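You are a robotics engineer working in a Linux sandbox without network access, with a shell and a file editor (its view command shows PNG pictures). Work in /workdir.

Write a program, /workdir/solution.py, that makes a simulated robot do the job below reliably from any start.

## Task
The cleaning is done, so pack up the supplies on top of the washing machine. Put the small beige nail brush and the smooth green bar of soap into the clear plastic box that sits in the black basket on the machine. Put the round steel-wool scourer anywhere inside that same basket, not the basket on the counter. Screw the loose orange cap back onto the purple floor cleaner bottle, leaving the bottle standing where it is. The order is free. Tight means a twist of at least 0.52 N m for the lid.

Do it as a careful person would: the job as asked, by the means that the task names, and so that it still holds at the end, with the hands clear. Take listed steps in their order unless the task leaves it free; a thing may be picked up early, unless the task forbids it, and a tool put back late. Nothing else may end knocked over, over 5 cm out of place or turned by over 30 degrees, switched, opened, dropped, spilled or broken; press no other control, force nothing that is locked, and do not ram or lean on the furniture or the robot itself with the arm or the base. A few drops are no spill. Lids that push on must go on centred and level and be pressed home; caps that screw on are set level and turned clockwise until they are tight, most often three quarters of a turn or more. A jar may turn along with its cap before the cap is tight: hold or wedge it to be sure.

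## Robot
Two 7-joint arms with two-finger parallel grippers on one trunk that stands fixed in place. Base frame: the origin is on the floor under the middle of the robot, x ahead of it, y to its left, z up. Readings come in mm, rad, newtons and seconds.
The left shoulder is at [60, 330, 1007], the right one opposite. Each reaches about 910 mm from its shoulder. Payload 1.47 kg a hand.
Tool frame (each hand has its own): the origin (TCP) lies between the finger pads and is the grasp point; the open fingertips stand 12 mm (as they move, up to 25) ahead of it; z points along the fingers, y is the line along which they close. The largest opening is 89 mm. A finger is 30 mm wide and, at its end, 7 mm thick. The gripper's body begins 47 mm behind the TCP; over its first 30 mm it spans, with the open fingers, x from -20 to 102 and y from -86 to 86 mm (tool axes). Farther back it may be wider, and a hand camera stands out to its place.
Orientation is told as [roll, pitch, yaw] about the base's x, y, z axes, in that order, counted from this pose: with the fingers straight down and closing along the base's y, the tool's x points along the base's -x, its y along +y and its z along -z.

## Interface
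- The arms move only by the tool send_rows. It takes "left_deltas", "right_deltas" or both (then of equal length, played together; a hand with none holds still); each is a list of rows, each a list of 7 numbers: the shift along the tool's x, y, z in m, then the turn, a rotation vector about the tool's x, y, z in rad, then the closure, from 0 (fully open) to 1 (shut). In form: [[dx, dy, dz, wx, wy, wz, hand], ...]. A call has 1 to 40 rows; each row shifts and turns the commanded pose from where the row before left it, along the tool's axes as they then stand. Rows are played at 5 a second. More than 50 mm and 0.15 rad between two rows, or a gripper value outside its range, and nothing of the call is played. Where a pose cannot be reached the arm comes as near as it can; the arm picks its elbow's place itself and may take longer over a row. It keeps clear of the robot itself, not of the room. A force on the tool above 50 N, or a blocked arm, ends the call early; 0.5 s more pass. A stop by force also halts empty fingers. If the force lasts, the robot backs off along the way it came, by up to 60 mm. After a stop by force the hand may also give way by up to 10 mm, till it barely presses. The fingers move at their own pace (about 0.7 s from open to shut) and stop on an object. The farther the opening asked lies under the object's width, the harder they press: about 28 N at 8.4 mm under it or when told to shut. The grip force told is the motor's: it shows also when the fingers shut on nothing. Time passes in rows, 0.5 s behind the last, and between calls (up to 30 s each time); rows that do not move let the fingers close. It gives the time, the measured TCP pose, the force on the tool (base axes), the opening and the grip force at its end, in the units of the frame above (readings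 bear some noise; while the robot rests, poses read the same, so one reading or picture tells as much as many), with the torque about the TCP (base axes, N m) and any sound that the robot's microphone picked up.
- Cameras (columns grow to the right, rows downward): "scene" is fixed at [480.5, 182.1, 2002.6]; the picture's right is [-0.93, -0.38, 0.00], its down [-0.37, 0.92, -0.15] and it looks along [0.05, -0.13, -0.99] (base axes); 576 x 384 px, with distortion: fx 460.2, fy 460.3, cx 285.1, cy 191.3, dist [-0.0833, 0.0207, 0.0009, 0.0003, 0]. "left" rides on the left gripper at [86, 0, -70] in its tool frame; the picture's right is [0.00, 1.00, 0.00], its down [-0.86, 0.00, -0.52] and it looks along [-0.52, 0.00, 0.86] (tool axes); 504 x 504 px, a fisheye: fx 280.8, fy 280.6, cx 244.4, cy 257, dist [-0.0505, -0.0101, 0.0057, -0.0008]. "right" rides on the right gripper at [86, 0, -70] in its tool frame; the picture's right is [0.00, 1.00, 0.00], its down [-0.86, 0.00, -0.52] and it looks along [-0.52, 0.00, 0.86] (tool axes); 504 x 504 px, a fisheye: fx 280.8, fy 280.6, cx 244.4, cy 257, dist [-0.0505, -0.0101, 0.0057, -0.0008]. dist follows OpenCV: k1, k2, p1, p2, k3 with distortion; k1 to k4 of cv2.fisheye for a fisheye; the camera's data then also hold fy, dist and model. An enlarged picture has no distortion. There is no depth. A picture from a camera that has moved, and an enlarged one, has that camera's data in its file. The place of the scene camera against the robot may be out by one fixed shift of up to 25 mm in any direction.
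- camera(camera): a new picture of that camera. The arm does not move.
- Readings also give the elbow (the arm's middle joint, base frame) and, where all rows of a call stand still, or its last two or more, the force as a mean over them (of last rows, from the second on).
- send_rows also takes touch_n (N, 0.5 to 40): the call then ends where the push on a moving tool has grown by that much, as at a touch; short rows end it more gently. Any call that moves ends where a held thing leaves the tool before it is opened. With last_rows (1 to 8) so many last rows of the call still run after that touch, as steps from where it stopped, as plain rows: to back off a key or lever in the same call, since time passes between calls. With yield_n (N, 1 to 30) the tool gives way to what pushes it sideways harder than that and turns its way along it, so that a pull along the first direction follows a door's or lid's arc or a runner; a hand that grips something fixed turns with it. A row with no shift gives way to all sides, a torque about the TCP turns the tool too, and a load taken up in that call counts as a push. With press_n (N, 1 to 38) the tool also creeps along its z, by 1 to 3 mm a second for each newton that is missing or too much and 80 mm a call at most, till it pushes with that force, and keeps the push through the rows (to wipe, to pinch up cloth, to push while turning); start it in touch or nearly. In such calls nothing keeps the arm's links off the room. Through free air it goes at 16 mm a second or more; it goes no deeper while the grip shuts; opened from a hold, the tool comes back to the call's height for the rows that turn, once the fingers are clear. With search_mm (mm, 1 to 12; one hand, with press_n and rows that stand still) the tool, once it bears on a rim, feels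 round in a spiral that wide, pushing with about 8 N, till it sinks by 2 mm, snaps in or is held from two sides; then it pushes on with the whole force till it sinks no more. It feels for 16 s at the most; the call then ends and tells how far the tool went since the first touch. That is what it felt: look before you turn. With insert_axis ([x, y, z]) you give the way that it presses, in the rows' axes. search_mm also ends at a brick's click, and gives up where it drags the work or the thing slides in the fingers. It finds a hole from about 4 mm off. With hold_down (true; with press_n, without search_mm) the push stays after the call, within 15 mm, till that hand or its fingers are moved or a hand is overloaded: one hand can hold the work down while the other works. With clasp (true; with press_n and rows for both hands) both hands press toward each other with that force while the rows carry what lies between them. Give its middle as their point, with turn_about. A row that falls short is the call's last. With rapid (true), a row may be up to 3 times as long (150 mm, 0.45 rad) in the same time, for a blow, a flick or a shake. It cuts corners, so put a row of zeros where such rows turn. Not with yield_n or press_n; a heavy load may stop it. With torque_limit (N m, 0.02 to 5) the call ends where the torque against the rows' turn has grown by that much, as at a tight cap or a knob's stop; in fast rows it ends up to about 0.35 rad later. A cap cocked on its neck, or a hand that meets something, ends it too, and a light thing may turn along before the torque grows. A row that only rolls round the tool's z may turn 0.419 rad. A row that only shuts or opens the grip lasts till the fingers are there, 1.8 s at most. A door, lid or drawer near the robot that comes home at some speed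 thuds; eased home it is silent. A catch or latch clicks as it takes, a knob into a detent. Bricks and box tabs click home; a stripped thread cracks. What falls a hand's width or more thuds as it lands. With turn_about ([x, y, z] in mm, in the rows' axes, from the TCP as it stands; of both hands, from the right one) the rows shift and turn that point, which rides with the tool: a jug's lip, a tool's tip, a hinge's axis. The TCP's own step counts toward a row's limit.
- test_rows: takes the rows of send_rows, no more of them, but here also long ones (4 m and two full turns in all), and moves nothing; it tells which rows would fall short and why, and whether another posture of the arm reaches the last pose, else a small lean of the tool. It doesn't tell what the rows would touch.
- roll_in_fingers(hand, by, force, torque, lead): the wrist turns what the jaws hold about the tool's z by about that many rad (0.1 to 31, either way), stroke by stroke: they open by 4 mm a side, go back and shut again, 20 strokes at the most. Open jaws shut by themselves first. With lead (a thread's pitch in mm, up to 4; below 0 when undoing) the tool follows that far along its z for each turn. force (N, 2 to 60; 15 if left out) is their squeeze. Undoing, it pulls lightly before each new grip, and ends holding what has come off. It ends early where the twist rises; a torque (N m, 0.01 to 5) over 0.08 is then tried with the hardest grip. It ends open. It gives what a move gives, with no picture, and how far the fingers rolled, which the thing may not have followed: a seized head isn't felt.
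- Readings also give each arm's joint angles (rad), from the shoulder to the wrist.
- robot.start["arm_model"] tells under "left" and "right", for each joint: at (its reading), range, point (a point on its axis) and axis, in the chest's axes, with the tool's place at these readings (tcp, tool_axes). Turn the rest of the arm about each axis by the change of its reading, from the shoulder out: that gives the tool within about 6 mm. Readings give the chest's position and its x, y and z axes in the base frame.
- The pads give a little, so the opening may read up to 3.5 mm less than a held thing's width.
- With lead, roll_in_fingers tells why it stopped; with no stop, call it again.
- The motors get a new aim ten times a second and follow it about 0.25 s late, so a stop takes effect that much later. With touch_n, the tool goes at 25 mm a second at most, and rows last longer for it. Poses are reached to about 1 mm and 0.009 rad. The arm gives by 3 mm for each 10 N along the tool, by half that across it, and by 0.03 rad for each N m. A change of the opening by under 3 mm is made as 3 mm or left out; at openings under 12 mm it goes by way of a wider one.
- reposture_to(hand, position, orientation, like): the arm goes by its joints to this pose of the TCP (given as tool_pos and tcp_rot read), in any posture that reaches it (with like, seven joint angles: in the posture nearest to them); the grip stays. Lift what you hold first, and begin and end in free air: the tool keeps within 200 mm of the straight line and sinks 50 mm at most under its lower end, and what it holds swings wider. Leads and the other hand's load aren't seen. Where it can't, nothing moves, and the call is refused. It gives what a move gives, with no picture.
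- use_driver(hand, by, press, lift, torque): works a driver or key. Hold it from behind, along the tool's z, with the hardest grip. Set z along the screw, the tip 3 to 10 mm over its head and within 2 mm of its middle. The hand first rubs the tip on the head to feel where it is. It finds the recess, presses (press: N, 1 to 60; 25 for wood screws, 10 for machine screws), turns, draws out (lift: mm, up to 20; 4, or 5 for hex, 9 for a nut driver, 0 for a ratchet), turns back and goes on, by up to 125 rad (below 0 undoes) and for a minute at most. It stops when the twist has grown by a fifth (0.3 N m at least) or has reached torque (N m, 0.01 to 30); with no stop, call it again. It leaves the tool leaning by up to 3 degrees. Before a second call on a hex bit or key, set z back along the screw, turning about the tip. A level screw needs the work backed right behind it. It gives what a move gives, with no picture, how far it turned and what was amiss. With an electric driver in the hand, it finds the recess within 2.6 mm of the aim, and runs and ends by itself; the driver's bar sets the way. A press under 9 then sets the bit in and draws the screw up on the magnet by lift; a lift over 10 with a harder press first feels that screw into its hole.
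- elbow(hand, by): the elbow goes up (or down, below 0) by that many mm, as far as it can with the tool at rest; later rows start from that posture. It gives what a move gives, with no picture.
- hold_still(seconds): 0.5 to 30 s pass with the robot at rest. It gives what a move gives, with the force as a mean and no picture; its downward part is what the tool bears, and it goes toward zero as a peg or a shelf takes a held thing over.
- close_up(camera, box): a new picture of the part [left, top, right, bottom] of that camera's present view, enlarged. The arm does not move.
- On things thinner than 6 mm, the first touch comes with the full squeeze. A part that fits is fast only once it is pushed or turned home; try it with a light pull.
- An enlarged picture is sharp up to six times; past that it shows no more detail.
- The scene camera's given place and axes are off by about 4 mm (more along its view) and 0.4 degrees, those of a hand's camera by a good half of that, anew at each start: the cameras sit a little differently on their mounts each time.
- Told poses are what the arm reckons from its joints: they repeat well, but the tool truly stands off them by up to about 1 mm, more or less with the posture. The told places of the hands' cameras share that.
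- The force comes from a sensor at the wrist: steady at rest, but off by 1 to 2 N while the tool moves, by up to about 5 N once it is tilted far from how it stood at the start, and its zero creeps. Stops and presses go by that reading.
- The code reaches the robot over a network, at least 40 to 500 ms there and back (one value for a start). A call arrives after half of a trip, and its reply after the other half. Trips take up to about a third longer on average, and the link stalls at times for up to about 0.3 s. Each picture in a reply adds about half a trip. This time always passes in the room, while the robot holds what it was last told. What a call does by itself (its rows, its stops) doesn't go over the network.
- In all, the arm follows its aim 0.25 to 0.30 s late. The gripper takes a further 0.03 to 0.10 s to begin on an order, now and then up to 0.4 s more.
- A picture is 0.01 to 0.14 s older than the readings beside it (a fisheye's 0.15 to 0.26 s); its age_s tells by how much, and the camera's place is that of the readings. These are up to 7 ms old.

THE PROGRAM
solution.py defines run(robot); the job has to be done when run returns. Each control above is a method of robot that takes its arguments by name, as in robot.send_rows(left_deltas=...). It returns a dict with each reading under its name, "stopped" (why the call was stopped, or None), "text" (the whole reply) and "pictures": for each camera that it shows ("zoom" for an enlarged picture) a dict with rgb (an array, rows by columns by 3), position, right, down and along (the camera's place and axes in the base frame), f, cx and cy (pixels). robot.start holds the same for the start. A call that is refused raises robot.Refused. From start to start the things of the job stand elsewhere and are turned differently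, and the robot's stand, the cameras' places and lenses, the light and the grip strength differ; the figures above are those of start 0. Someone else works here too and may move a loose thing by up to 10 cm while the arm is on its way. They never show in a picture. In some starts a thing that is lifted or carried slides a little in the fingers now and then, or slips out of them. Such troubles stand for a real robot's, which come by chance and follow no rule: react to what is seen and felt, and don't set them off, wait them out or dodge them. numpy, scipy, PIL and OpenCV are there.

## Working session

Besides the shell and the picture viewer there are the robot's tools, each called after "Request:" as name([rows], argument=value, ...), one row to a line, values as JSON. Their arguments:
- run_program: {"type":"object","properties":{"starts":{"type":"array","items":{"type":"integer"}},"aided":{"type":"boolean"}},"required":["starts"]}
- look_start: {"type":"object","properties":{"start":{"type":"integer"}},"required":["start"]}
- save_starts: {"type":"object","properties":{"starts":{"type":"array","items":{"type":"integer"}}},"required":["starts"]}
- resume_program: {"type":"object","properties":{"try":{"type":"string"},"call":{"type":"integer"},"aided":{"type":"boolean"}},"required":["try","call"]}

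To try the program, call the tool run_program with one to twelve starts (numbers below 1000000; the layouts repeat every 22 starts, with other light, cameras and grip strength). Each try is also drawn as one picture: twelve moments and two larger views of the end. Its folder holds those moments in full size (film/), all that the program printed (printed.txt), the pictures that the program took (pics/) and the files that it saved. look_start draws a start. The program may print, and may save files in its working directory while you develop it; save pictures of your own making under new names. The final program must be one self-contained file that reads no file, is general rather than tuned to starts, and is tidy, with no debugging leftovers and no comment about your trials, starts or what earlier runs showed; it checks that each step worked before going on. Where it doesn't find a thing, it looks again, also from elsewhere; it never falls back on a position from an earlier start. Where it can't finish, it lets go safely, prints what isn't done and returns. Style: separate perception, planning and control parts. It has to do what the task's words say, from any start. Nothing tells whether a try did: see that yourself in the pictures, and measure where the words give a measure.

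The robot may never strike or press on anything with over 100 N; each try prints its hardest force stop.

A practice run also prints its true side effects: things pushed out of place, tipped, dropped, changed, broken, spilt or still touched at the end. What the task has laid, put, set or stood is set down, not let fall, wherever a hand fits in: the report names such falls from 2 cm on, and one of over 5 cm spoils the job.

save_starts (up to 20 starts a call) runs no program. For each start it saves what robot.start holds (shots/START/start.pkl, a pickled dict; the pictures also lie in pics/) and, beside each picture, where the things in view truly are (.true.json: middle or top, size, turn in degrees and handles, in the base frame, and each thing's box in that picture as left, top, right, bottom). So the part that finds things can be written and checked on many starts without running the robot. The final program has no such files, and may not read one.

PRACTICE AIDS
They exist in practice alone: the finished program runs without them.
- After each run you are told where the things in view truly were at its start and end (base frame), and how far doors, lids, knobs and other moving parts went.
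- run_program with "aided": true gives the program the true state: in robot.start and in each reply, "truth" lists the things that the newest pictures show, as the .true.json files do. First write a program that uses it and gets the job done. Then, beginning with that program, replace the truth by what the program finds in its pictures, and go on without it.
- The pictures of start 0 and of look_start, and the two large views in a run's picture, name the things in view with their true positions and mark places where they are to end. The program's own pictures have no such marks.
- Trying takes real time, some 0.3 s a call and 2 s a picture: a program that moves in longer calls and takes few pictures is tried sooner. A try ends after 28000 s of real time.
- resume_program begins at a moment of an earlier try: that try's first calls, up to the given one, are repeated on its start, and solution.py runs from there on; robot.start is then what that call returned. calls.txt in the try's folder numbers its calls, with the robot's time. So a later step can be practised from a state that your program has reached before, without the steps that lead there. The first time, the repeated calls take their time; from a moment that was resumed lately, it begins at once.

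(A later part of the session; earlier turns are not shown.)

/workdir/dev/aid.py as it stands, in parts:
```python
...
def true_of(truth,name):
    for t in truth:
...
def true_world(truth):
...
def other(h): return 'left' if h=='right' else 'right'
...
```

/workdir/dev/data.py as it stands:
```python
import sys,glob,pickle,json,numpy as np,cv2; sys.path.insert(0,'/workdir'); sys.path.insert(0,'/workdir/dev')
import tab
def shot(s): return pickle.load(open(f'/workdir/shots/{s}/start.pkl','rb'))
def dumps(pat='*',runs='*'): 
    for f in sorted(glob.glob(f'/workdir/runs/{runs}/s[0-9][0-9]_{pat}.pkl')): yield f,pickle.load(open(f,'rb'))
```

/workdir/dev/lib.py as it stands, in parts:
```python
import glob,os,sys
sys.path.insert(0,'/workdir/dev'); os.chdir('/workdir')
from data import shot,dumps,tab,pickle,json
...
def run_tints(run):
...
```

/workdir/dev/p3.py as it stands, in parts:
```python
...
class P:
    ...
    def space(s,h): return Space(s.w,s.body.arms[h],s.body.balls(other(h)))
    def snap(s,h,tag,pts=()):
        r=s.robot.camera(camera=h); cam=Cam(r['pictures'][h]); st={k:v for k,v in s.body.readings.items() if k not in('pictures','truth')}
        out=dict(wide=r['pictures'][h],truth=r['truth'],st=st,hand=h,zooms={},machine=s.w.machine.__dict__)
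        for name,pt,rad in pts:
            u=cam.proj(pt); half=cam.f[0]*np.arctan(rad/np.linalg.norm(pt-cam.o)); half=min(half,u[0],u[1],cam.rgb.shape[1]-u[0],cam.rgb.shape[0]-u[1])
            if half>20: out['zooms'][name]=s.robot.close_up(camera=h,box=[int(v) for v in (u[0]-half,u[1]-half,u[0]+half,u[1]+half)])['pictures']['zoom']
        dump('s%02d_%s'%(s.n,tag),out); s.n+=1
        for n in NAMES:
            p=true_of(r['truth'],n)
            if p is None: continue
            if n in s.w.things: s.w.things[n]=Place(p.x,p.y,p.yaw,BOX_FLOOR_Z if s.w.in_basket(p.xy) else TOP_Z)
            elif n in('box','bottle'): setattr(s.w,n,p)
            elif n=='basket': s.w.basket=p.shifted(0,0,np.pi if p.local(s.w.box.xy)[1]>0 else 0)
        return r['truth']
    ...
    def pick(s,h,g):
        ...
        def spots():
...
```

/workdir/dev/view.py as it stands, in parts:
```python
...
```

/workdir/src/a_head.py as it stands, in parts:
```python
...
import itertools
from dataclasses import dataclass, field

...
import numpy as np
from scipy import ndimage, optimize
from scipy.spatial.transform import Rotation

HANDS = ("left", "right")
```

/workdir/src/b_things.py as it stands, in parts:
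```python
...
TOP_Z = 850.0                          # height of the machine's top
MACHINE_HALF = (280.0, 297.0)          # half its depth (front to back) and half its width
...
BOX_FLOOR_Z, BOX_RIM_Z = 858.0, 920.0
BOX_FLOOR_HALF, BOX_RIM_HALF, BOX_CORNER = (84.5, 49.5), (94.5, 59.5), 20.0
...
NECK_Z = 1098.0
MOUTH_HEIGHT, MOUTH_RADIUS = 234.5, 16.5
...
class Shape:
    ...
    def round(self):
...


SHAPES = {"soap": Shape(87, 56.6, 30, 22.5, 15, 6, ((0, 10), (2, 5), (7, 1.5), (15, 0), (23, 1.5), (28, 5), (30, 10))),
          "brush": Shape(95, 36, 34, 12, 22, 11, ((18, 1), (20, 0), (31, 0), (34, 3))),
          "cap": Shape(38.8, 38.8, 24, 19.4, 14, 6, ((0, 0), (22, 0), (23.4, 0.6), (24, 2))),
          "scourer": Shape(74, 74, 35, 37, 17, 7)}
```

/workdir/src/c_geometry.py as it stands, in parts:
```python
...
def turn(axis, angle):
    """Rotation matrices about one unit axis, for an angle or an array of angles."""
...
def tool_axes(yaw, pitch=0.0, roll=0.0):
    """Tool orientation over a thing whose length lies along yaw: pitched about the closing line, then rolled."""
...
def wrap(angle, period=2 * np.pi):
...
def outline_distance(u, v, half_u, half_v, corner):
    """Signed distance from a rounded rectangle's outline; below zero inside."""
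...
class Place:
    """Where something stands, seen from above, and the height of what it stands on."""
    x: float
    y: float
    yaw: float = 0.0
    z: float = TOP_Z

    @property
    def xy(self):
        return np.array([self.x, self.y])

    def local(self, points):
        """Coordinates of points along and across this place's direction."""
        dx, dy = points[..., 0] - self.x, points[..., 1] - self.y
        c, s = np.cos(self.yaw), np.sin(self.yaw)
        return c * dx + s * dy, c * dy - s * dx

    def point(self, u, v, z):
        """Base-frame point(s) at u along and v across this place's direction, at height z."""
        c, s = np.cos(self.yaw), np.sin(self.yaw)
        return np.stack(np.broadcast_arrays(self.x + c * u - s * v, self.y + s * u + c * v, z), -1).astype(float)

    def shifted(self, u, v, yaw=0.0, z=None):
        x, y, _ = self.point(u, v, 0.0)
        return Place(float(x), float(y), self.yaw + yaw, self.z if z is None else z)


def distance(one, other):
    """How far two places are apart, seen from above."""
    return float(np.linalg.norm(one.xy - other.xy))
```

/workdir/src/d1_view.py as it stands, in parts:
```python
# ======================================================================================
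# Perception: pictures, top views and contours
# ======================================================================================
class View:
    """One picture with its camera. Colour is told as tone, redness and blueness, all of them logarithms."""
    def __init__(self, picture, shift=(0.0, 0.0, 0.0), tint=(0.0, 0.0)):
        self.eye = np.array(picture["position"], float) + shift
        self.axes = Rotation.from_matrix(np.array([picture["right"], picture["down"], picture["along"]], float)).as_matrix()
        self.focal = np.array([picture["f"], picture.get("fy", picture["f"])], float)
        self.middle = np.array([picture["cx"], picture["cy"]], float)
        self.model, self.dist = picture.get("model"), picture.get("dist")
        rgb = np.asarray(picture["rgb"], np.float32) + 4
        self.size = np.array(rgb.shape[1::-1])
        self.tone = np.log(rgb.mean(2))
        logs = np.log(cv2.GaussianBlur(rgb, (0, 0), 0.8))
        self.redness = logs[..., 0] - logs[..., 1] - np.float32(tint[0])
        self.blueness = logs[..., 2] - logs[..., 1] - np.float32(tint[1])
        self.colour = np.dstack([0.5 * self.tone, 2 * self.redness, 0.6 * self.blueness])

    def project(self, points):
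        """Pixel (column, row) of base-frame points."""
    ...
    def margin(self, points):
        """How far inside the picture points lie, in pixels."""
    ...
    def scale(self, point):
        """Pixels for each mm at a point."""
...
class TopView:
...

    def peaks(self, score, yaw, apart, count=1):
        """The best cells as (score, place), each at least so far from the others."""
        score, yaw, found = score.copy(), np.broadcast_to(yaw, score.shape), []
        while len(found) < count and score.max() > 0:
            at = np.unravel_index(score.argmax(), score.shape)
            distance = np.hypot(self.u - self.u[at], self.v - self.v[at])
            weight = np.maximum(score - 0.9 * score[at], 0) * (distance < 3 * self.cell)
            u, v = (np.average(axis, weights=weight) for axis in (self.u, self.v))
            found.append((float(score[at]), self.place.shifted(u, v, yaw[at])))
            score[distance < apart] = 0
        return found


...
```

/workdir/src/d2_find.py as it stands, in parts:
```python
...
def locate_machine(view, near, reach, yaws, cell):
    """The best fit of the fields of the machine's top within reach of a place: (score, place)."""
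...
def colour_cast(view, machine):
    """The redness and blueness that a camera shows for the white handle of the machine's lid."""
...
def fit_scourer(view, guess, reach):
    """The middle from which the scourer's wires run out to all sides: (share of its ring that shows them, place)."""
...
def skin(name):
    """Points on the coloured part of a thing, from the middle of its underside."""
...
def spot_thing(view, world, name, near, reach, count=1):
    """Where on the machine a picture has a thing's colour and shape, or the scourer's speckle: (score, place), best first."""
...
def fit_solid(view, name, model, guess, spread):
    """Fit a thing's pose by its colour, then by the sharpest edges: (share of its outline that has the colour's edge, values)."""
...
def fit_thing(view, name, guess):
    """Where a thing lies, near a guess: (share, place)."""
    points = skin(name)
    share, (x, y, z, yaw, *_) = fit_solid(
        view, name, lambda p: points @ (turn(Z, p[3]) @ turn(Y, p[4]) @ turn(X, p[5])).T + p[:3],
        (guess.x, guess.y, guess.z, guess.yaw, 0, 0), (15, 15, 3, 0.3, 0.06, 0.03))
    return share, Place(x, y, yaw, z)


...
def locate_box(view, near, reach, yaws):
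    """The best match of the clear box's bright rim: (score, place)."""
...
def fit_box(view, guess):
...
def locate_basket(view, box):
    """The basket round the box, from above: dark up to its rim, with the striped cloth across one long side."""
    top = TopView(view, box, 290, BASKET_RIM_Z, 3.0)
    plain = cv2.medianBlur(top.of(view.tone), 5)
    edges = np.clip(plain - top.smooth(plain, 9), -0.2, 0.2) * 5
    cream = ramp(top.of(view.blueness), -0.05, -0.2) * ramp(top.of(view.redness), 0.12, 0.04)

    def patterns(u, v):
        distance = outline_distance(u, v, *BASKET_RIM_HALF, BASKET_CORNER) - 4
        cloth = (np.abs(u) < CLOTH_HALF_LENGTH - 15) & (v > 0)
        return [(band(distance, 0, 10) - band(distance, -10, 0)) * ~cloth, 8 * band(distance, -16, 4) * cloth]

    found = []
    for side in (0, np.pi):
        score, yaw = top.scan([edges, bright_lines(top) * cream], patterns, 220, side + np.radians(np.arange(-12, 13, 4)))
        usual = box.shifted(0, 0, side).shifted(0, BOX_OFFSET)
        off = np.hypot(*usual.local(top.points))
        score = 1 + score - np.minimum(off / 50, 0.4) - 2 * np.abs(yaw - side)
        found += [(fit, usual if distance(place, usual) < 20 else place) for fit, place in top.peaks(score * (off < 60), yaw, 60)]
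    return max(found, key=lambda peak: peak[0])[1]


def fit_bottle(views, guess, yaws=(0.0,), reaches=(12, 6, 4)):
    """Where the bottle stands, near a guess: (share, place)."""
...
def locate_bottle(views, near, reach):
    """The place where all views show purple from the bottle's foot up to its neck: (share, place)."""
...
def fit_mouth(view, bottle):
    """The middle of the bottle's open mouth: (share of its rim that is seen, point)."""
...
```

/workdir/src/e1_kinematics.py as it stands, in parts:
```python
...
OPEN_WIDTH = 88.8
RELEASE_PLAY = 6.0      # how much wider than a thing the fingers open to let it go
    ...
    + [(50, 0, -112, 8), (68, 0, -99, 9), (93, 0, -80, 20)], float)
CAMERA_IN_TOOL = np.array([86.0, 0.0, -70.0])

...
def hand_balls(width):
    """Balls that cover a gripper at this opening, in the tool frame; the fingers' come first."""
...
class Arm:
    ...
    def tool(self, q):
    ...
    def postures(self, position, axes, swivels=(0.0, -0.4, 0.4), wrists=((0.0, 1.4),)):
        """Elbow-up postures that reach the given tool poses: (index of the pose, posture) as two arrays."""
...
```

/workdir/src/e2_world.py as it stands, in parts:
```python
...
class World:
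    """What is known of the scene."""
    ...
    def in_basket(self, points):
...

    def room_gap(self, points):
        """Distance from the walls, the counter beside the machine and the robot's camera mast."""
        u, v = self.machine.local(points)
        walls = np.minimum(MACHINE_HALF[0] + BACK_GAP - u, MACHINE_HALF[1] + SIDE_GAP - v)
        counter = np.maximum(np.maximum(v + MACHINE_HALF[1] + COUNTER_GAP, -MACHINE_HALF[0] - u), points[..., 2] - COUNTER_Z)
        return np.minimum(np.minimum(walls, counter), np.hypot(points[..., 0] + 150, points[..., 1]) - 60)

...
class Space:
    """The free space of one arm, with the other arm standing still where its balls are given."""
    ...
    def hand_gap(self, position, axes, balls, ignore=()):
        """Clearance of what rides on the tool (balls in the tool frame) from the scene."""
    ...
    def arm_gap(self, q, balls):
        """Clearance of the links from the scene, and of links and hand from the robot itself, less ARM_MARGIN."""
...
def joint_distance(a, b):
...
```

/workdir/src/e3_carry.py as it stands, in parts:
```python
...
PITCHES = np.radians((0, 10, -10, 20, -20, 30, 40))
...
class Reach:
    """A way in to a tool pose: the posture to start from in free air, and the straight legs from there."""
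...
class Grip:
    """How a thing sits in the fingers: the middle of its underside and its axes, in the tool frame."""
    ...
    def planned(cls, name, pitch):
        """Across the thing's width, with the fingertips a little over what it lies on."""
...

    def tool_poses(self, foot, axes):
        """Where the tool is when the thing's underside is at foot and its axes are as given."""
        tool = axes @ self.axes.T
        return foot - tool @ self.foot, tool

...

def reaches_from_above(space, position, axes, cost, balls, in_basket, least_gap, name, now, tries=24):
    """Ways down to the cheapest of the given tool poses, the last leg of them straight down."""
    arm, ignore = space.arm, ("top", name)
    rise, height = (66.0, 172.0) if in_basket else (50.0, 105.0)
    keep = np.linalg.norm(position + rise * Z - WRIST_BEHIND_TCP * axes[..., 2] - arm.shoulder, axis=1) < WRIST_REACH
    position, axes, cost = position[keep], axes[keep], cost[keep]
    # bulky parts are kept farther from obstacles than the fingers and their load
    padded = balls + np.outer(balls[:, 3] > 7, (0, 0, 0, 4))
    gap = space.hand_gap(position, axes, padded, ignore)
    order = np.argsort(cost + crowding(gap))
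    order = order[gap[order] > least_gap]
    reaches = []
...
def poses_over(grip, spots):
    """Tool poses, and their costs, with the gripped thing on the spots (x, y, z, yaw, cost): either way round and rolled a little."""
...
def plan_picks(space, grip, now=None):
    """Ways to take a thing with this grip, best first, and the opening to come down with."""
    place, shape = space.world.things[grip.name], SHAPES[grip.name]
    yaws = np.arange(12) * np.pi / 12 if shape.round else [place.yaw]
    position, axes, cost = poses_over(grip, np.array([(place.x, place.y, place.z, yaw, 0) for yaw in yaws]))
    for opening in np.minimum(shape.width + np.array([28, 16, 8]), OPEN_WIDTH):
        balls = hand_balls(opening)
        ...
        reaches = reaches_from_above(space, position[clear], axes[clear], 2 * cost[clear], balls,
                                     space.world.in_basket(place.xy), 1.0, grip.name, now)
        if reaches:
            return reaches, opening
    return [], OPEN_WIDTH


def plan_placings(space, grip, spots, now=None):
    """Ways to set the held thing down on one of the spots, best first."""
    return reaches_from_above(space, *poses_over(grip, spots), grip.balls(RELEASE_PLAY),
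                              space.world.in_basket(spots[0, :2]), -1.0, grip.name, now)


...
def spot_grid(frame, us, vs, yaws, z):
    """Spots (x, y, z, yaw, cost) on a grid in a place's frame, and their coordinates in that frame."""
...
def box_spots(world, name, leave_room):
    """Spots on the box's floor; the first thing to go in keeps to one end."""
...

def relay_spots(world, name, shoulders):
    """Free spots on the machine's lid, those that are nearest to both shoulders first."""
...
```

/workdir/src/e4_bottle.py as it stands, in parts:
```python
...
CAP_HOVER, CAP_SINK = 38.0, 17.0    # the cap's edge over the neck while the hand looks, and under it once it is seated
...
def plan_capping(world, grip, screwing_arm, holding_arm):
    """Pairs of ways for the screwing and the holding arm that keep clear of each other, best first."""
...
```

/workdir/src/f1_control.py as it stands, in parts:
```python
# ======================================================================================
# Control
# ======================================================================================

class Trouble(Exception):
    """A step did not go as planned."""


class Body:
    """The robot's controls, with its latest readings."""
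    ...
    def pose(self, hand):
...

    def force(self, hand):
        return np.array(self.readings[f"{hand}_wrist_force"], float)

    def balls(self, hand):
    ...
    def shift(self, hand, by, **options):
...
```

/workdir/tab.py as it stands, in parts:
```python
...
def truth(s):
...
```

View /tmp/m.png

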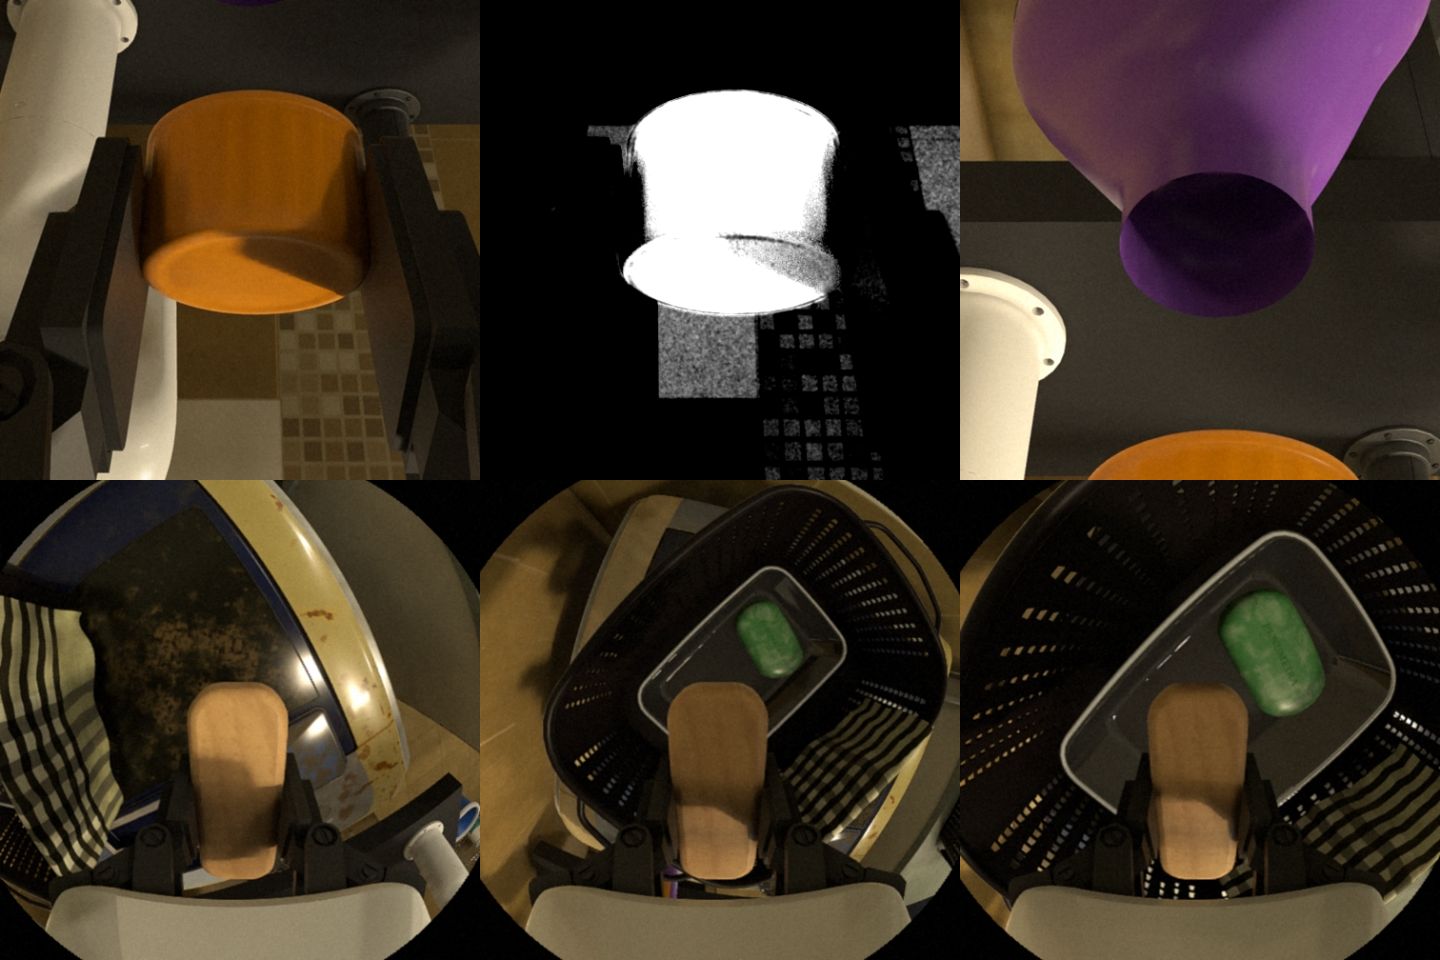

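```bash
cd /workdir && python3 - <<'E'
import re
def sub(f,a,b):
    s=open(f).read(); assert s.count(a)==1,(f,a,s.count(a)); open(f,'w').write(s.replace(a,b))
sub('src/a_head.py','from dataclasses import dataclass, field','from dataclasses import dataclass, field, replace')
sub('src/a_head.py','from scipy import ndimage, optimize','from scipy import ndimage')
sub('src/a_head.py','HANDS = ("left", "right")','''HANDS = ("left", "right")
OTHER = {"left": "right", "right": "left"}
CAMERAS = ("scene", *HANDS)


class Trouble(Exception):
    """A step did not go as planned."""''')
sub('src/f1_control.py','''class Trouble(Exception):
    """A step did not go as planned."""


''','')
sub('src/f1_control.py','# Control\n','# Control: the robot\'s calls\n')
sub('src/f1_control.py','''    def force(self, hand):
        return np.array(self.readings[f"{hand}_wrist_force"], float)
''','''    def squeezes(self, hand):
        return self.readings[f"{hand}_finger_force"] > 3
''')
sub('src/d1_view.py','''        self.eye = np.array(picture["position"], float) + shift
        self.axes = Rotation.from_matrix(np.array([picture["right"], picture["down"], picture["along"]], float)).as_matrix()
''','''        self.axes = Rotation.from_matrix(np.array([picture["right"], picture["down"], picture["along"]], float)).as_matrix()
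        self.eye = np.array(picture["position"], float) + shift @ self.axes
''')
sub('src/c_geometry.py','''def distance(one, other):
    """How far two places are apart, seen from above."""
    return float(np.linalg.norm(one.xy - other.xy))''','''def apart(one, other):
    """How far two places are apart, seen from above."""
    return float(np.linalg.norm(one.xy - other.xy))


def twist(old, new):
    """The least turn from one place to another for something that looks the same from both ends."""
    return float(wrap(new.yaw - old.yaw, np.pi))


def moved_with(pose, old, new):
    """A pose (position, axes) that has gone along with something from its old place to its new one."""
    spin = turn(Z, twist(old, new))
    return new.point(0, 0, 0) + spin @ (pose[0] - old.point(0, 0, 0)), spin @ pose[1]''')
sub('src/d2_find.py','usual if distance(place, usual) < 20','usual if apart(place, usual) < 20')
sub('src/d1_view.py','def peaks(self, score, yaw, apart, count=1):','def peaks(self, score, yaw, spacing, count=1):')
sub('src/d1_view.py','score[distance < apart] = 0','score[distance < spacing] = 0')
sub('src/d2_find.py','''    share, (x, y, z, yaw, *_) = fit_solid(''','''    share, (x, y, _, yaw, *_) = fit_solid(''')
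sub('src/d2_find.py','''    return share, Place(x, y, yaw, z)
''','''    return share, Place(x, y, guess.yaw if SHAPES[name].round else yaw, guess.z)


def fit_held(view, grip, position, axes):
    """How a thing sits in the fingers of a tool at this pose: (share, grip)."""
    points = skin(grip.name)

    def slid(p):
        return replace(grip, foot=turn(Y, p[3]) @ grip.foot + p[:3], axes=turn(Y, p[3]) @ grip.axes)

    def model(p):
        return position + (slid(p).foot + points @ slid(p).axes.T) @ axes.T

    starts = [(0, 0, 0, 0), (0, 0, 0, 0.2), (0, 0, 0, -0.2), (0, 0, 0, 0.4), (0, 0, 0, -0.4), (14, 0, 0, 0), (-14, 0, 0, 0), (0, 0, 12, 0)]
    fits = [fit_solid(view, grip.name, model, start, (8, 3, 5, 0.06)) for start in starts]
    share, values = max(fits, key=lambda fit: fit[0] - 0.25 * abs(fit[1][3]) - 0.003 * np.linalg.norm(fit[1][:3]))
    return share, slid(values)
''')
sub('src/e2_world.py','''        u, v = self.machine.local(points)
        return np.maximum(outline_distance(u, v, *MACHINE_HALF, 30.0), points[..., 2] - TOP_Z)
''','''        """Distance from the machine; while the tall things on it are not found, it counts as that much higher."""
        height = TOP_Z if self.bottle and self.basket else NECK_Z
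        return np.maximum(outline_distance(*self.machine.local(points), *MACHINE_HALF, 30.0), points[..., 2] - height)
''')
sub('src/e2_world.py','''    def room_gap(self, points):''','''    def in_box(self, points):
        return outline_distance(*self.box.local(points), *BOX_FLOOR_HALF, BOX_CORNER) < 0

    def support_z(self, points):
        """The height of what a thing would lie on here."""
        return BOX_FLOOR_Z if self.basket and self.in_basket(points) else TOP_Z

    def room_gap(self, points):''')
E
cat > src/d3_eyes.py <<'E'


# ======================================================================================
# Perception: keeping track of the scene
# ======================================================================================

class Camera:
    """One camera with its latest whole view, and what has been learnt of its shift (in its own axes) and its tint."""

    def __init__(self, body, name):
        self.body, self.name = body, name
        self.shift, self.tint = np.zeros(3), np.zeros(2)
        self.view = View(body.readings["pictures"][name])

    def look(self):
        self.view = View(self.body.call("camera", camera=self.name)["pictures"][self.name], self.shift, self.tint)

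    def close_up(self, point, radius):
        """An enlarged view of a ball round a point, or the whole view if the point is not well inside it."""
        if self.view.margin(point) < 12:
            return self.view
        middle, half = self.view.project(point), max(radius * self.view.scale(point), 32)
        box = np.clip([middle - half, middle + half], 0, self.view.size - 1).astype(int).ravel().tolist()
        return View(self.body.call("close_up", camera=self.name, box=box)["pictures"]["zoom"], self.shift, self.tint)


class Eyes:
    """Looks with the robot's cameras and keeps the world up to date."""

    def __init__(self, body):
        self.body = body
        self.cameras = {name: Camera(body, name) for name in CAMERAS}
        self.world = World(self.calibrate())

    def calibrate(self):
        """Find the machine, and by it each camera's tint and the scene camera's shift against the robot."""
        for camera in self.cameras.values():
            score, rough = locate_machine(camera.view, Place(550, 0), 550, np.radians(np.arange(-90, 91, 4)), 10.0)
            if score > 0.25:
                break
        else:
            raise Trouble("the washing machine is not to be seen")
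        rough = locate_machine(camera.view, rough, 50, np.radians(np.arange(-3, 3.5, 0.5)), 4.0)[1]
        fits = {name: locate_machine(camera.view, rough, 50, [0.0], 4.0) for name, camera in self.cameras.items()}
        for name, camera in self.cameras.items():
            camera.tint = colour_cast(camera.view, fits[name][1])
        trust = [1e-4 if name == "scene" else max(score - 0.15, 0) for name, (score, _) in fits.items()]
        middle = np.average([place.xy for _, place in fits.values()], 0, trust)
        scene = self.cameras["scene"]
        scene.shift = scene.view.axes[:, :2] @ (middle - fits["scene"][1].xy)
        return Place(*middle, rough.yaw)

    def missing(self, names, cameras=CAMERAS):
        """Look with the cameras in turn for all that is named; gives what none of them shows."""
        for camera in map(self.cameras.get, cameras):
            if names:
                camera.look()
                names = [name for name in names if not self.find(camera, name)]
        return names

    def find(self, camera, name):
        if name == "box":
            return self.find_box(camera)
        return self.find_bottle(camera) if name == "bottle" else self.find_thing(camera, name)

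    def find_box(self, camera):
        world, known = self.world, self.world.box
        searches = [(known, 130, np.arange(-32, 33, 4))] if known else []
        for near, reach, yaws in searches + [(world.machine, 330, np.arange(0, 180, 4))]:
            score, guess = locate_box(camera.view, near, reach, np.radians(yaws))
            share, box = fit_box(camera.view, guess)
            if score > 0.15 and share > 0.36:
                if known:
                    position, axes = moved_with((world.basket.point(0, 0, 0), turn(Z, world.basket.yaw)), known, box)
                    world.box, world.basket = box, place_of(position, axes, TOP_Z)
                else:
                    world.box, world.basket = box, locate_basket(camera.view, box)
                return True
        return False

    def find_bottle(self, camera):
        world, known = self.world, self.world.bottle
        fits = [fit_bottle([camera.view], known)] if known else []
        share, guess = max(fits + [locate_bottle([camera.view], world.machine, 400)], key=lambda fit: fit[0])
        if share > 0.2:
            share, guess = fit_bottle([camera.close_up(guess.point(0, 0, TOP_Z + 130), 150)], guess, (0.0, 0.3, -0.3))
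        if share > 0.35:
            world.bottle = guess
        return share > 0.35

    def find_thing(self, camera, name):
        world, known, shape = self.world, self.world.things.get(name), SHAPES[name]
        count, least_score, least_share = (6, 0.0, 0.18) if name == "scourer" else (2, 0.35, 0.5)
        for near, reach in ([(known, 130)] if known else []) + [(world.machine, 400)]:
            guesses = [place for score, place in spot_thing(camera.view, world, name, near, reach, count) if score > least_score]
            for guess in [known] * (name == "scourer" and near is known) + guesses:
                guess = guess if guess is known else replace(guess, z=world.support_z(guess.xy))
                view = camera.close_up(guess.point(0, 0, guess.z + shape.height / 2), shape.length / 2 + 32)
                share, place = fit_scourer(view, guess, 30) if name == "scourer" else fit_thing(view, name, guess)
                if share > least_share:
                    world.things[name] = place
                    return True
        return False

    def check_grip(self, hand, grip):
        """How a thing now sits in the fingers, by the hand's latest view; as they centre it, it shows that camera's shift too."""
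        if grip.name == "scourer":
            return grip
        camera, (position, axes) = self.cameras[hand], self.body.pose(hand)
        view = camera.close_up(position + axes @ grip.middle, 40) if grip.name == "cap" else camera.view
        share, seen = fit_held(view, grip, position, axes)
        if share < 0.3:
            return grip
        aside = np.clip(camera.shift[0] - seen.foot[1], -5, 5) - camera.shift[0]
        camera.shift[0] += aside
        camera.view.eye += aside * camera.view.axes[0]
        return replace(seen, foot=seen.foot * (1, 0, 1))

    def mouth(self, hand):
        """The middle of the bottle's open mouth, by the hand's latest view."""
        bottle = self.world.bottle
        share, middle = fit_mouth(self.cameras[hand].close_up(bottle.point(0, 0, TOP_Z + MOUTH_HEIGHT), 40), bottle)
        if share < 0.5:
            raise Trouble("the bottle's mouth is not to be seen")
        return middle

    def sees_cap_on(self, name):
        """Whether a camera shows the cap on the bottle's neck."""
        camera, neck = self.cameras[name], replace(self.world.bottle, z=NECK_Z - CAP_SINK)
        camera.look()
        share, place = fit_thing(camera.close_up(neck.point(0, 0, neck.z + 12), 45), "cap", neck)
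        return share > 0.45 and apart(place, neck) < 15
E
python3 - <<'E'
def sub(f,a,b):
    s=open(f).read(); assert s.count(a)==1,(f,a,s.count(a)); open(f,'w').write(s.replace(a,b))
import os; os.chdir('/workdir')
sub('src/c_geometry.py','def apart(one, other):','''def place_of(position, axes, z):
    """The place of something whose length lies along the first of its axes."""
    return Place(float(position[0]), float(position[1]), float(np.arctan2(axes[1, 0], axes[0, 0])), z)


def apart(one, other):''')
sub('src/e3_carry.py','''    def tool_poses(self, foot, axes):''','''    @property
    def middle(self):
        return self.foot + self.axes[:, 2] * SHAPES[self.name].height / 2

    def thing_pose(self, position, axes):
        """Where the thing's underside and its axes are when the tool is at this pose."""
        return position + axes @ self.foot, axes @ self.axes

    def tool_poses(self, foot, axes):''')
sub('src/e3_carry.py','''def reaches_from_above(space, position, axes, cost, balls, in_basket, least_gap, name, now, tries=24):''','''def reaches_from_above(space, position, axes, cost, balls, in_basket, least_gap, ignore, now, tries=24):''')
sub('src/e3_carry.py','''    arm, ignore = space.arm, ("top", name)
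''','''    arm, ignore = space.arm, ("top", *ignore)
''')
sub('src/e3_carry.py','''1.0, grip.name, now)
        if reaches:''','''1.0, [grip.name], now)
        if reaches:''')
sub('src/e3_carry.py','''    return reaches_from_above(space, *poses_over(grip, spots), grip.balls(RELEASE_PLAY),
                              space.world.in_basket(spots[0, :2]), -1.0, grip.name, now)
''','''    if not len(spots):
        return []
    under = [name for name, place in space.world.things.items() if place.z + SHAPES[name].height < spots[0, 2] + 6]
    return reaches_from_above(space, *poses_over(grip, spots), grip.balls(RELEASE_PLAY),
                              space.world.in_basket(spots[0, :2]), -1.0, [grip.name, *under], now)


def plan_grip(space, name, spots):
    """The grip with which one arm best takes a thing and sets it down on one of the spots, or None."""
    options = []
    for pitch in PITCHES:
        grip = Grip.planned(name, pitch)
        picks = plan_picks(space, grip)[0]
        placings = picks and plan_placings(space, grip, spots)
        if placings:
            options.append((picks[0].cost + placings[0].cost + 0.6 * abs(pitch), grip))
    return min(options, key=lambda option: option[0])[1] if options else None
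''')
sub('src/e3_carry.py','''def relay_spots(world, name, shoulders):''','''def packing_spots(world, name):
    """Where a thing is to go. The room beside the box is too narrow for the scourer, so it is laid on what the box holds."""
    packed = [other for other in ("soap", "brush") if other != name and other in world.things and world.in_box(world.things[other].xy)]
    if name != "scourer" or not packed:
        return box_spots(world, name, name != "scourer" and not packed)
    spots, *_ = spot_grid(world.box, np.arange(-30, 31, 5), (0,), np.radians(np.arange(0, 180, 15)), BOX_FLOOR_Z + 32)
    spots[:, 4] = 0.03 * np.abs(np.linalg.norm(spots[:, :2] - world.things[packed[0]].xy, axis=1) - 15)
    return spots


def relay_spots(world, name, shoulders):''')
open('src/e3_carry.py','a').write('''

def airy_reaches(space, position, axes):
    """Postures for those of the given tool poses that leave an open hand plenty of room, in their order."""
    _, q = space.arm.postures(position, axes, (0.0,))
    balls = hand_balls(OPEN_WIDTH)
    if len(q):
        q = q[(space.hand_gap(*space.arm.tool(q), balls) > 55) & (space.arm_gap(q, balls) > 4)]
    return [Reach(posture, [], posture, 0.0) for posture in q]


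def plan_rests(space):
    """Ways to hold the hand high up beside its shoulder, out of the other arm's way and the scene camera's."""
    bearings = -space.arm.side * np.radians((60, 45, 30, 15, 0, -10, -20, -30))
    position = Place(*space.arm.shoulder[:2]).point(270 * np.cos(bearings), 270 * np.sin(bearings), 1290.0)
    return airy_reaches(space, position, tool_axes(bearings + np.pi))


def plan_lookouts(space, point, now):
    """Ways to aim the hand's camera at a point from high above, the nearest first."""
    axes = tool_axes(np.arange(8) * np.pi / 4)
    reaches = airy_reaches(space, point - axes @ (CAMERA_IN_TOOL + 480 * CAMERA_SIGHT), axes)
    return sorted(reaches, key=lambda reach: joint_distance(now, reach.entry))
''')
sub('src/e1_kinematics.py','CAMERA_IN_TOOL = np.array([86.0, 0.0, -70.0])','CAMERA_IN_TOOL, CAMERA_SIGHT = np.array([86.0, 0.0, -70.0]), np.array([-0.52, 0.0, 0.86])')
open('src/e4_bottle.py','a').write('''

def plan_cap_grip(world, screwing_arm, holding_arm):
    """The most upright grip with which one arm takes the cap easily and can then screw it on, or None."""
    options = []
    for pitch in PITCHES:
        grip = Grip.planned("cap", pitch)
        options += [(pick.cost + 2 * abs(pitch), grip) for pick in plan_picks(Space(world, screwing_arm), grip)[0][:1]]
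    options.sort(key=lambda option: option[0])
    return next((grip for _, grip in options[:3] if plan_capping(world, grip, screwing_arm, holding_arm)), None)
''')
E
cat > dev/d14.py <<'E'
from lib import *
def err(p,t,per=np.pi): return '%s %.0f'%((p.xy-t.xy).round(),np.degrees(wrap(p.yaw-t.yaw,per))) if p else 'NONE'
class B:
    def __init__(s,st): s.readings=st
    def call(s,c,camera,box=None): return dict(pictures={camera:s.readings['pictures'][camera],'zoom':s.readings['pictures'][camera]})
for s in range(40):
    w=true_world(list(tab.truth(s).values())); t0=time.time(); e=Eyes(B(shot(s))); t1=time.time()
    out='%2d m %s'%(s,err(e.world.machine,w.machine)); ms=e.missing(['box'])
    out+=' box %s bask %s'%(err(e.world.box,w.box),err(e.world.basket,w.basket,2*np.pi))
    for c in CAMERAS:
        e.world.bottle=None; e.missing(['bottle'],[c]); out+=' | '+err(e.world.bottle,w.bottle)
    print(out,'%.1f %.1f'%(t1-t0,time.time()-t1))
E
python3 dev/d14.py
```

```text
 0 m [-1. -5.] 0 box [-1. -6.] -0 bask [-4. -5.] -0 | [ 1. -7.] -1 | [ 4. -2.] -1 | [-2. -3.] -1 0.5 0.5
 1 m [-0.  1.] 0 box [-0.  3.] -0 bask [-2.  2.] -0 | [4. 2.] -3 | [ 4. -0.] 0 | [-0.  2.] -1 0.5 0.5
 2 m [ 3. -2.] 0 box [ 3. -4.] 0 bask [ 4. -5.] 0 | [ 4. -6.] -1 | [ 3. -1.] 6 | [ 4. -2.] -1 0.5 0.5
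 3 m [-2.  1.] 1 box [-5.  5.] 0 bask [-4.  3.] 0 | [-2. -4.] -6 | [1. 0.] -2 | [-2.  4.] 3 0.5 0.5
 4 m [ 1. -1.] 0 box [-0. -2.] 0 bask [-2. -3.] 0 | [ 4. -1.] 3 | [-0.  0.] 3 | [3. 2.] 0 0.5 0.5
 5 m [-1. -2.] 0 box [-1. -2.] -0 bask [-1. -0.] 1 | [ 1. -4.] -1 | [ 2. -1.] 1 | NONE 0.5 0.5
 6 m [-1. -7.] 0 box [-2. -7.] -0 bask [-3. -7.] -0 | [  1. -10.] 1 | [ 1. -6.] 3 | [ 0. -5.] -2 0.5 0.5
 7 m [-3. -6.] 0 box [-4. -8.] -0 bask [-6. -5.] 1 | [ -1. -10.] 4 | [-3. -4.] 3 | NONE 0.4 0.5
 8 m [-4. -3.] 0 box [-6. -6.] 0 bask [-5. -3.] 0 | [-1. -6.] 3 | [ 2. -3.] 1 | NONE 0.5 0.5
 9 m [-2. -0.] 0 box [-3. -2.] -1 bask [-4. -4.] -1 | [ 2. -3.] -0 | [3. 2.] 1 | [-0.  1.] 0 0.4 0.5
10 m [-5. -4.] 0 box [-5. -8.] -1 bask [-5. -6.] -1 | [-3. -9.] 0 | [-2. -2.] 0 | NONE 0.5 0.5
11 m [-2. -3.] 0 box [-6. -6.] -0 bask [-5. -9.] -0 | [ 1. -7.] 3 | [3. 2.] -1 | [-1. -2.] 2 0.5 0.5
12 m [-1. -4.] 0 box [-1. -2.] 0 bask [ 0. -2.] 0 | [-2. -1.] 1 | [ 2. -3.] -3 | NONE 0.5 0.5
13 m [-1. -3.] 0 box [-3. -3.] 0 bask [-4. -2.] 0 | [ 0. -5.] 0 | [1. 0.] -0 | [-0.  0.] -1 0.4 0.5
14 m [-1. -3.] 0 box [ 0. -4.] -0 bask [ 0. -1.] -0 | [ 6. -7.] 2 | [ 2. -1.] -2 | [ 0. -3.] -2 0.5 0.5
15 m [-3. -2.] 0 box [-3. -4.] 0 bask [-3. -2.] 0 | [-1. -6.] 1 | [-2. -2.] 3 | [-4. -5.] -1 0.5 0.5
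16 m [-5. -2.] 0 box [-6. -3.] 1 bask [-5. -5.] 1 | [-4. -5.] 0 | [0. 0.] 2 | [-2.  1.] 1 0.5 0.5
17 m [-1. -2.] 0 box [-3. -2.] -0 bask [-0. -3.] -0 | [ 2. -5.] 9 | [ 2. -3.] 3 | [1. 1.] 0 0.5 0.5
18 m [-2. -4.] 0 box [-3. -6.] 0 bask [-1. -5.] 0 | [ 1. -9.] -2 | [ 2. -4.] -8 | NONE 0.5 0.5
19 m [ 1. -6.] 0 box [-1. -7.] 0 bask [ 1. -8.] 0 | [  3. -10.] 2 | [ 2. -4.] -0 | [ 6. -5.] 1 0.4 0.5
20 m [-1. -5.] 0 box [-2. -8.] 0 bask [ -2. -10.] 0 | [  0. -12.] -1 | [ 2. -3.] -8 | [-1. -8.] -4 0.5 0.5
21 m [-1.  1.] 0 box [-2.  3.] 0 bask [-4.  4.] 0 | [-1. -4.] -2 | NONE | [1. 1.] 2 0.5 0.5
22 m [-3. -6.] 0 box [-2. -2.] -0 bask [-5. -0.] -0 | [-4. -3.] -0 | [-2. -4.] 2 | [-0. -3.] -1 0.5 0.5
23 m [-4. -1.] 0 box [-5. -2.] 0 bask [-6. -3.] 0 | [-1. -5.] 9 | [1. 0.] -1 | [-2.  1.] 4 0.5 0.5
24 m [ 1. -7.] 0 box [ 0. -7.] 1 bask [ 2. -8.] 1 | [ 3. -8.] -2 | [ 2. -3.] -0 | NONE 0.4 0.5
25 m [-5. -3.] 0 box [-6. -3.] -0 bask [-5. -5.] -0 | [-2. -2.] -3 | [-3. -3.] -2 | [-1.  3.] -4 0.4 0.5
26 m [-3. -2.] 0 box [-4. -2.] 0 bask [-6. -3.] 0 | [ 2. -1.] -4 | [ 0. -3.] 3 | [-0.  1.] 0 0.5 0.5
27 m [-0. -3.] 0 box [-1. -4.] -0 bask [-1. -2.] 1 | [ 2. -5.] -1 | [ 3. -2.] 2 | [-1. -2.] -2 0.4 0.5
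28 m [-4. -4.] 0 box [-5. -4.] -0 bask [-7. -4.] -0 | [-3. -6.] -2 | [-3. -3.] 1 | [-2. -0.] 0 0.4 0.5
29 m [-1.  1.] 0 box [-2. -0.] -1 bask [-3.  2.] 0 | [ 2. -2.] 4 | [-1. -0.] 4 | NONE 0.4 0.4
30 m [ 0. -5.] -1 box [ 0. -4.] -0 bask [ 1. -2.] -0 | [ 4. -2.] 3 | [ 4. -1.] -4 | NONE 0.4 0.5
31 m [-1. -3.] 0 box [-2. -4.] -0 bask [-3. -5.] -0 | [ 4. -5.] 2 | [2. 0.] 3 | [ 3. -1.] -0 0.4 0.5
32 m [-2. -1.] 0 box [-3. -0.] -0 bask [-4.  2.] -0 | [-1. -2.] 1 | [-0.  0.] -0 | NONE 0.4 0.4
33 m [-3. -3.] 0 box [-8. -4.] -0 bask [-7. -6.] -0 | [-4. -5.] 3 | [1. 2.] 1 | NONE 0.4 0.4
34 m [-4. -4.] 0 box [-5. -5.] 0 bask [-3. -5.] 0 | [-2. -6.] 2 | [-2. -3.] -0 | [1. 4.] 1 0.4 0.5
35 m [-2. -7.] 0 box [-4. -9.] 0 bask [-4. -7.] 0 | [ 2. -9.] -2 | [ 1. -4.] -3 | [ 2. -9.] -1 0.4 0.4
36 m [-1. -1.] 0 box [ 0. -1.] 0 bask [0. 1.] 0 | [-1. -1.] 0 | [ 2. -0.] -2 | NONE 0.4 0.5
37 m [-1. -5.] 0 box [-2. -6.] 0 bask [-2. -5.] 0 | [ 1. -9.] 0 | [ 2. -3.] 2 | [-2. -2.] -0 0.4 0.5
38 m [-4. -4.] 0 box [-5. -7.] -0 bask [-4. -9.] -0 | [-2. -9.] 7 | [ 3. -0.] 1 | [-1. -4.] 2 0.4 0.5
39 m [-3. -2.] 0 box [-4. -4.] -0 bask [-2. -4.] -0 | [-0. -3.] 1 | [-3.  1.] 2 | [-3. -6.] 1 0.5 0.5
```

```bash
cd /workdir && cat > dev/d15.py <<'E'
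from lib import *
def err(p,t,per=np.pi): return '%s %.0f'%((p.xy-t.xy).round(),np.degrees(wrap(p.yaw-t.yaw,per))) if p and t else 'NONE'
for run in ('010_start0','010_start19','011_start45','011_start52','011_start61'):
    T=run_tints(run); t=None
    for f,d in dumps('*',run):
        tag=f.split('/')[-1][4:-4]; t=true_of(d['truth'],'bottle') or t
        if tag.split('_')[0] not in('entry','hover','holder','over','end') and tag!='held_bottle': continue
        v=View(d['wide'],tint=T[d['hand']]); q,a=fit_bottle([v],t.shifted(4,-4,.1)); q2,b=locate_bottle([v],Place(**d['machine']),400)
        if max(q,q2)>.15: print(run[4:],tag.ljust(14),'%.2f'%q,err(a,t),'| %.2f'%q2,err(b,t),*['| z %.2f %s'%(q,err(p,t)) for k,z in d['zooms'].items() if k=='bottle' for q,p in [fit_bottle([View(z,tint=T[d['hand']])],a,(0,.3,-.3))]])
E
python3 dev/d15.py; grep -rhoE "stopped in row [0-9]+ \([a-z]+ hand\): .*" runs/*/printed.txt runs/*/calls.txt | sed -E 's/[0-9]+/N/g' | cut -c1-260 | sort | uniq -c | sort -rn | head
```

```text
start0 over_soap      0.32 [-3. -1.] 13 | 0.25 [37.  5.] -35
start0 entry_scourer  0.34 [-2.  6.] 7 | 0.31 [1. 9.] -11
start0 over_scourer   0.32 [-4. -1.] 10 | 0.24 [47. 10.] 58
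start0 end            0.74 [6. 3.] -2 | 0.74 [6. 3.] -2
start19 entry_brush    0.23 [-2.  4.] 4 | 0.23 [-2.  4.] 4
start19 over_brush     0.11 [5. 1.] 7 | 0.16 [-26.   4.] -7
start19 entry_scourer  0.30 [0. 1.] -1 | 0.30 [0. 0.] 0
start19 end            0.88 [-2.  5.] 1 | 0.88 [-2.  5.] 1
start45 entry_cap      0.32 [-1.  2.] 1 | 0.19 [-30.  89.] 59
start45 hover_bottle   0.58 [-5. -3.] 2 | 0.58 [-5. -3.] 2 | z 0.62 [-5. -3.] 2
start45 holder_bottle  0.56 [8. 2.] 6 | 0.10 [381.  36.] 80
start45 held_bottle    0.63 [-3. -3.] 1 | 0.63 [-4. -3.] 2 | z 0.65 [-4. -3.] -0
start45 over_soap      0.04 [-5. -8.] 5 | 0.16 [ 343. -130.] 19
start45 over_brush     0.00 [ 4. -4.] 6 | 0.16 [412. -69.] -52
start45 entry_scourer  0.31 [-3. -2.] 1 | 0.31 [-3. -2.] 1
start45 end            0.57 [-13.  -3.] 3 | 0.57 [-13.  -3.] 3
start52 entry_cap      0.32 [3. 2.] 0 | 0.20 [-33.  77.] 88
start52 hover_bottle   0.39 [-0.  2.] 1 | 0.38 [-3.  4.] 4 | z 0.37 [-1.  2.] 2
start52 holder_bottle  0.54 [12.  0.] 7 | 0.55 [13. -4.] -12
start52 held_bottle    0.41 [-1.  2.] 0 | 0.42 [-3.  4.] 3 | z 0.43 [-2.  2.] 1
start52 over_soap      0.08 [-27. -11.] -36 | 0.19 [-57.  -1.] -0
start52 entry_scourer  0.17 [-2.  5.] 3 | 0.17 [-2.  5.] 1
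start52 over_scourer   0.24 [-26.  -5.] -2 | 0.20 [-35.  -6.] -3
start52 end            0.77 [ 6. 18.] 6 | 0.83 [ 6. 19.] 1
start61 entry_cap      0.41 [-2.  0.] 5 | 0.20 [138. 231.] -90
start61 hover_bottle   0.45 [ 1. -2.] 4 | 0.43 [-1. -3.] 6 | z 0.45 [-1. -4.] 2
start61 holder_bottle  0.37 [-1.  3.] -8 | 0.43 [2. 6.] -23
start61 held_bottle    0.41 [ 2. -3.] 2 | 0.42 [ 2. -3.] 1 | z 0.46 [ 1. -5.] 2
start61 entry_scourer  0.20 [ 6. -1.] -8 | 0.09 [  7. 121.] 48
start61 end            0.68 [ -6. -19.] 2 | 0.67 [ -5. -22.] 4
     15 stopped in row N (left hand): the force on the tool changed by as muc
      4 stopped in row N (right hand): the force on the tool changed by as mu
      4 stopped in row N (left hand): the force on the tool changed by as much as was asked; the commanded pose now lies on the row's line, as far along as the tool got
      2 stopped in row N (left hand): the force on the tool changed by as much
      2 stopped in row N (left hand): it sank and bears again, or is held from two sides; the commanded pose is now the measured one']
      2 stopped in row N (left hand): it sank and bears again, or is held from two sides; the commanded pose is now the measured one
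      1 stopped in row N (left hand): the arm was blocked (forearm on something outside); the commanded pose is now the measured one
```

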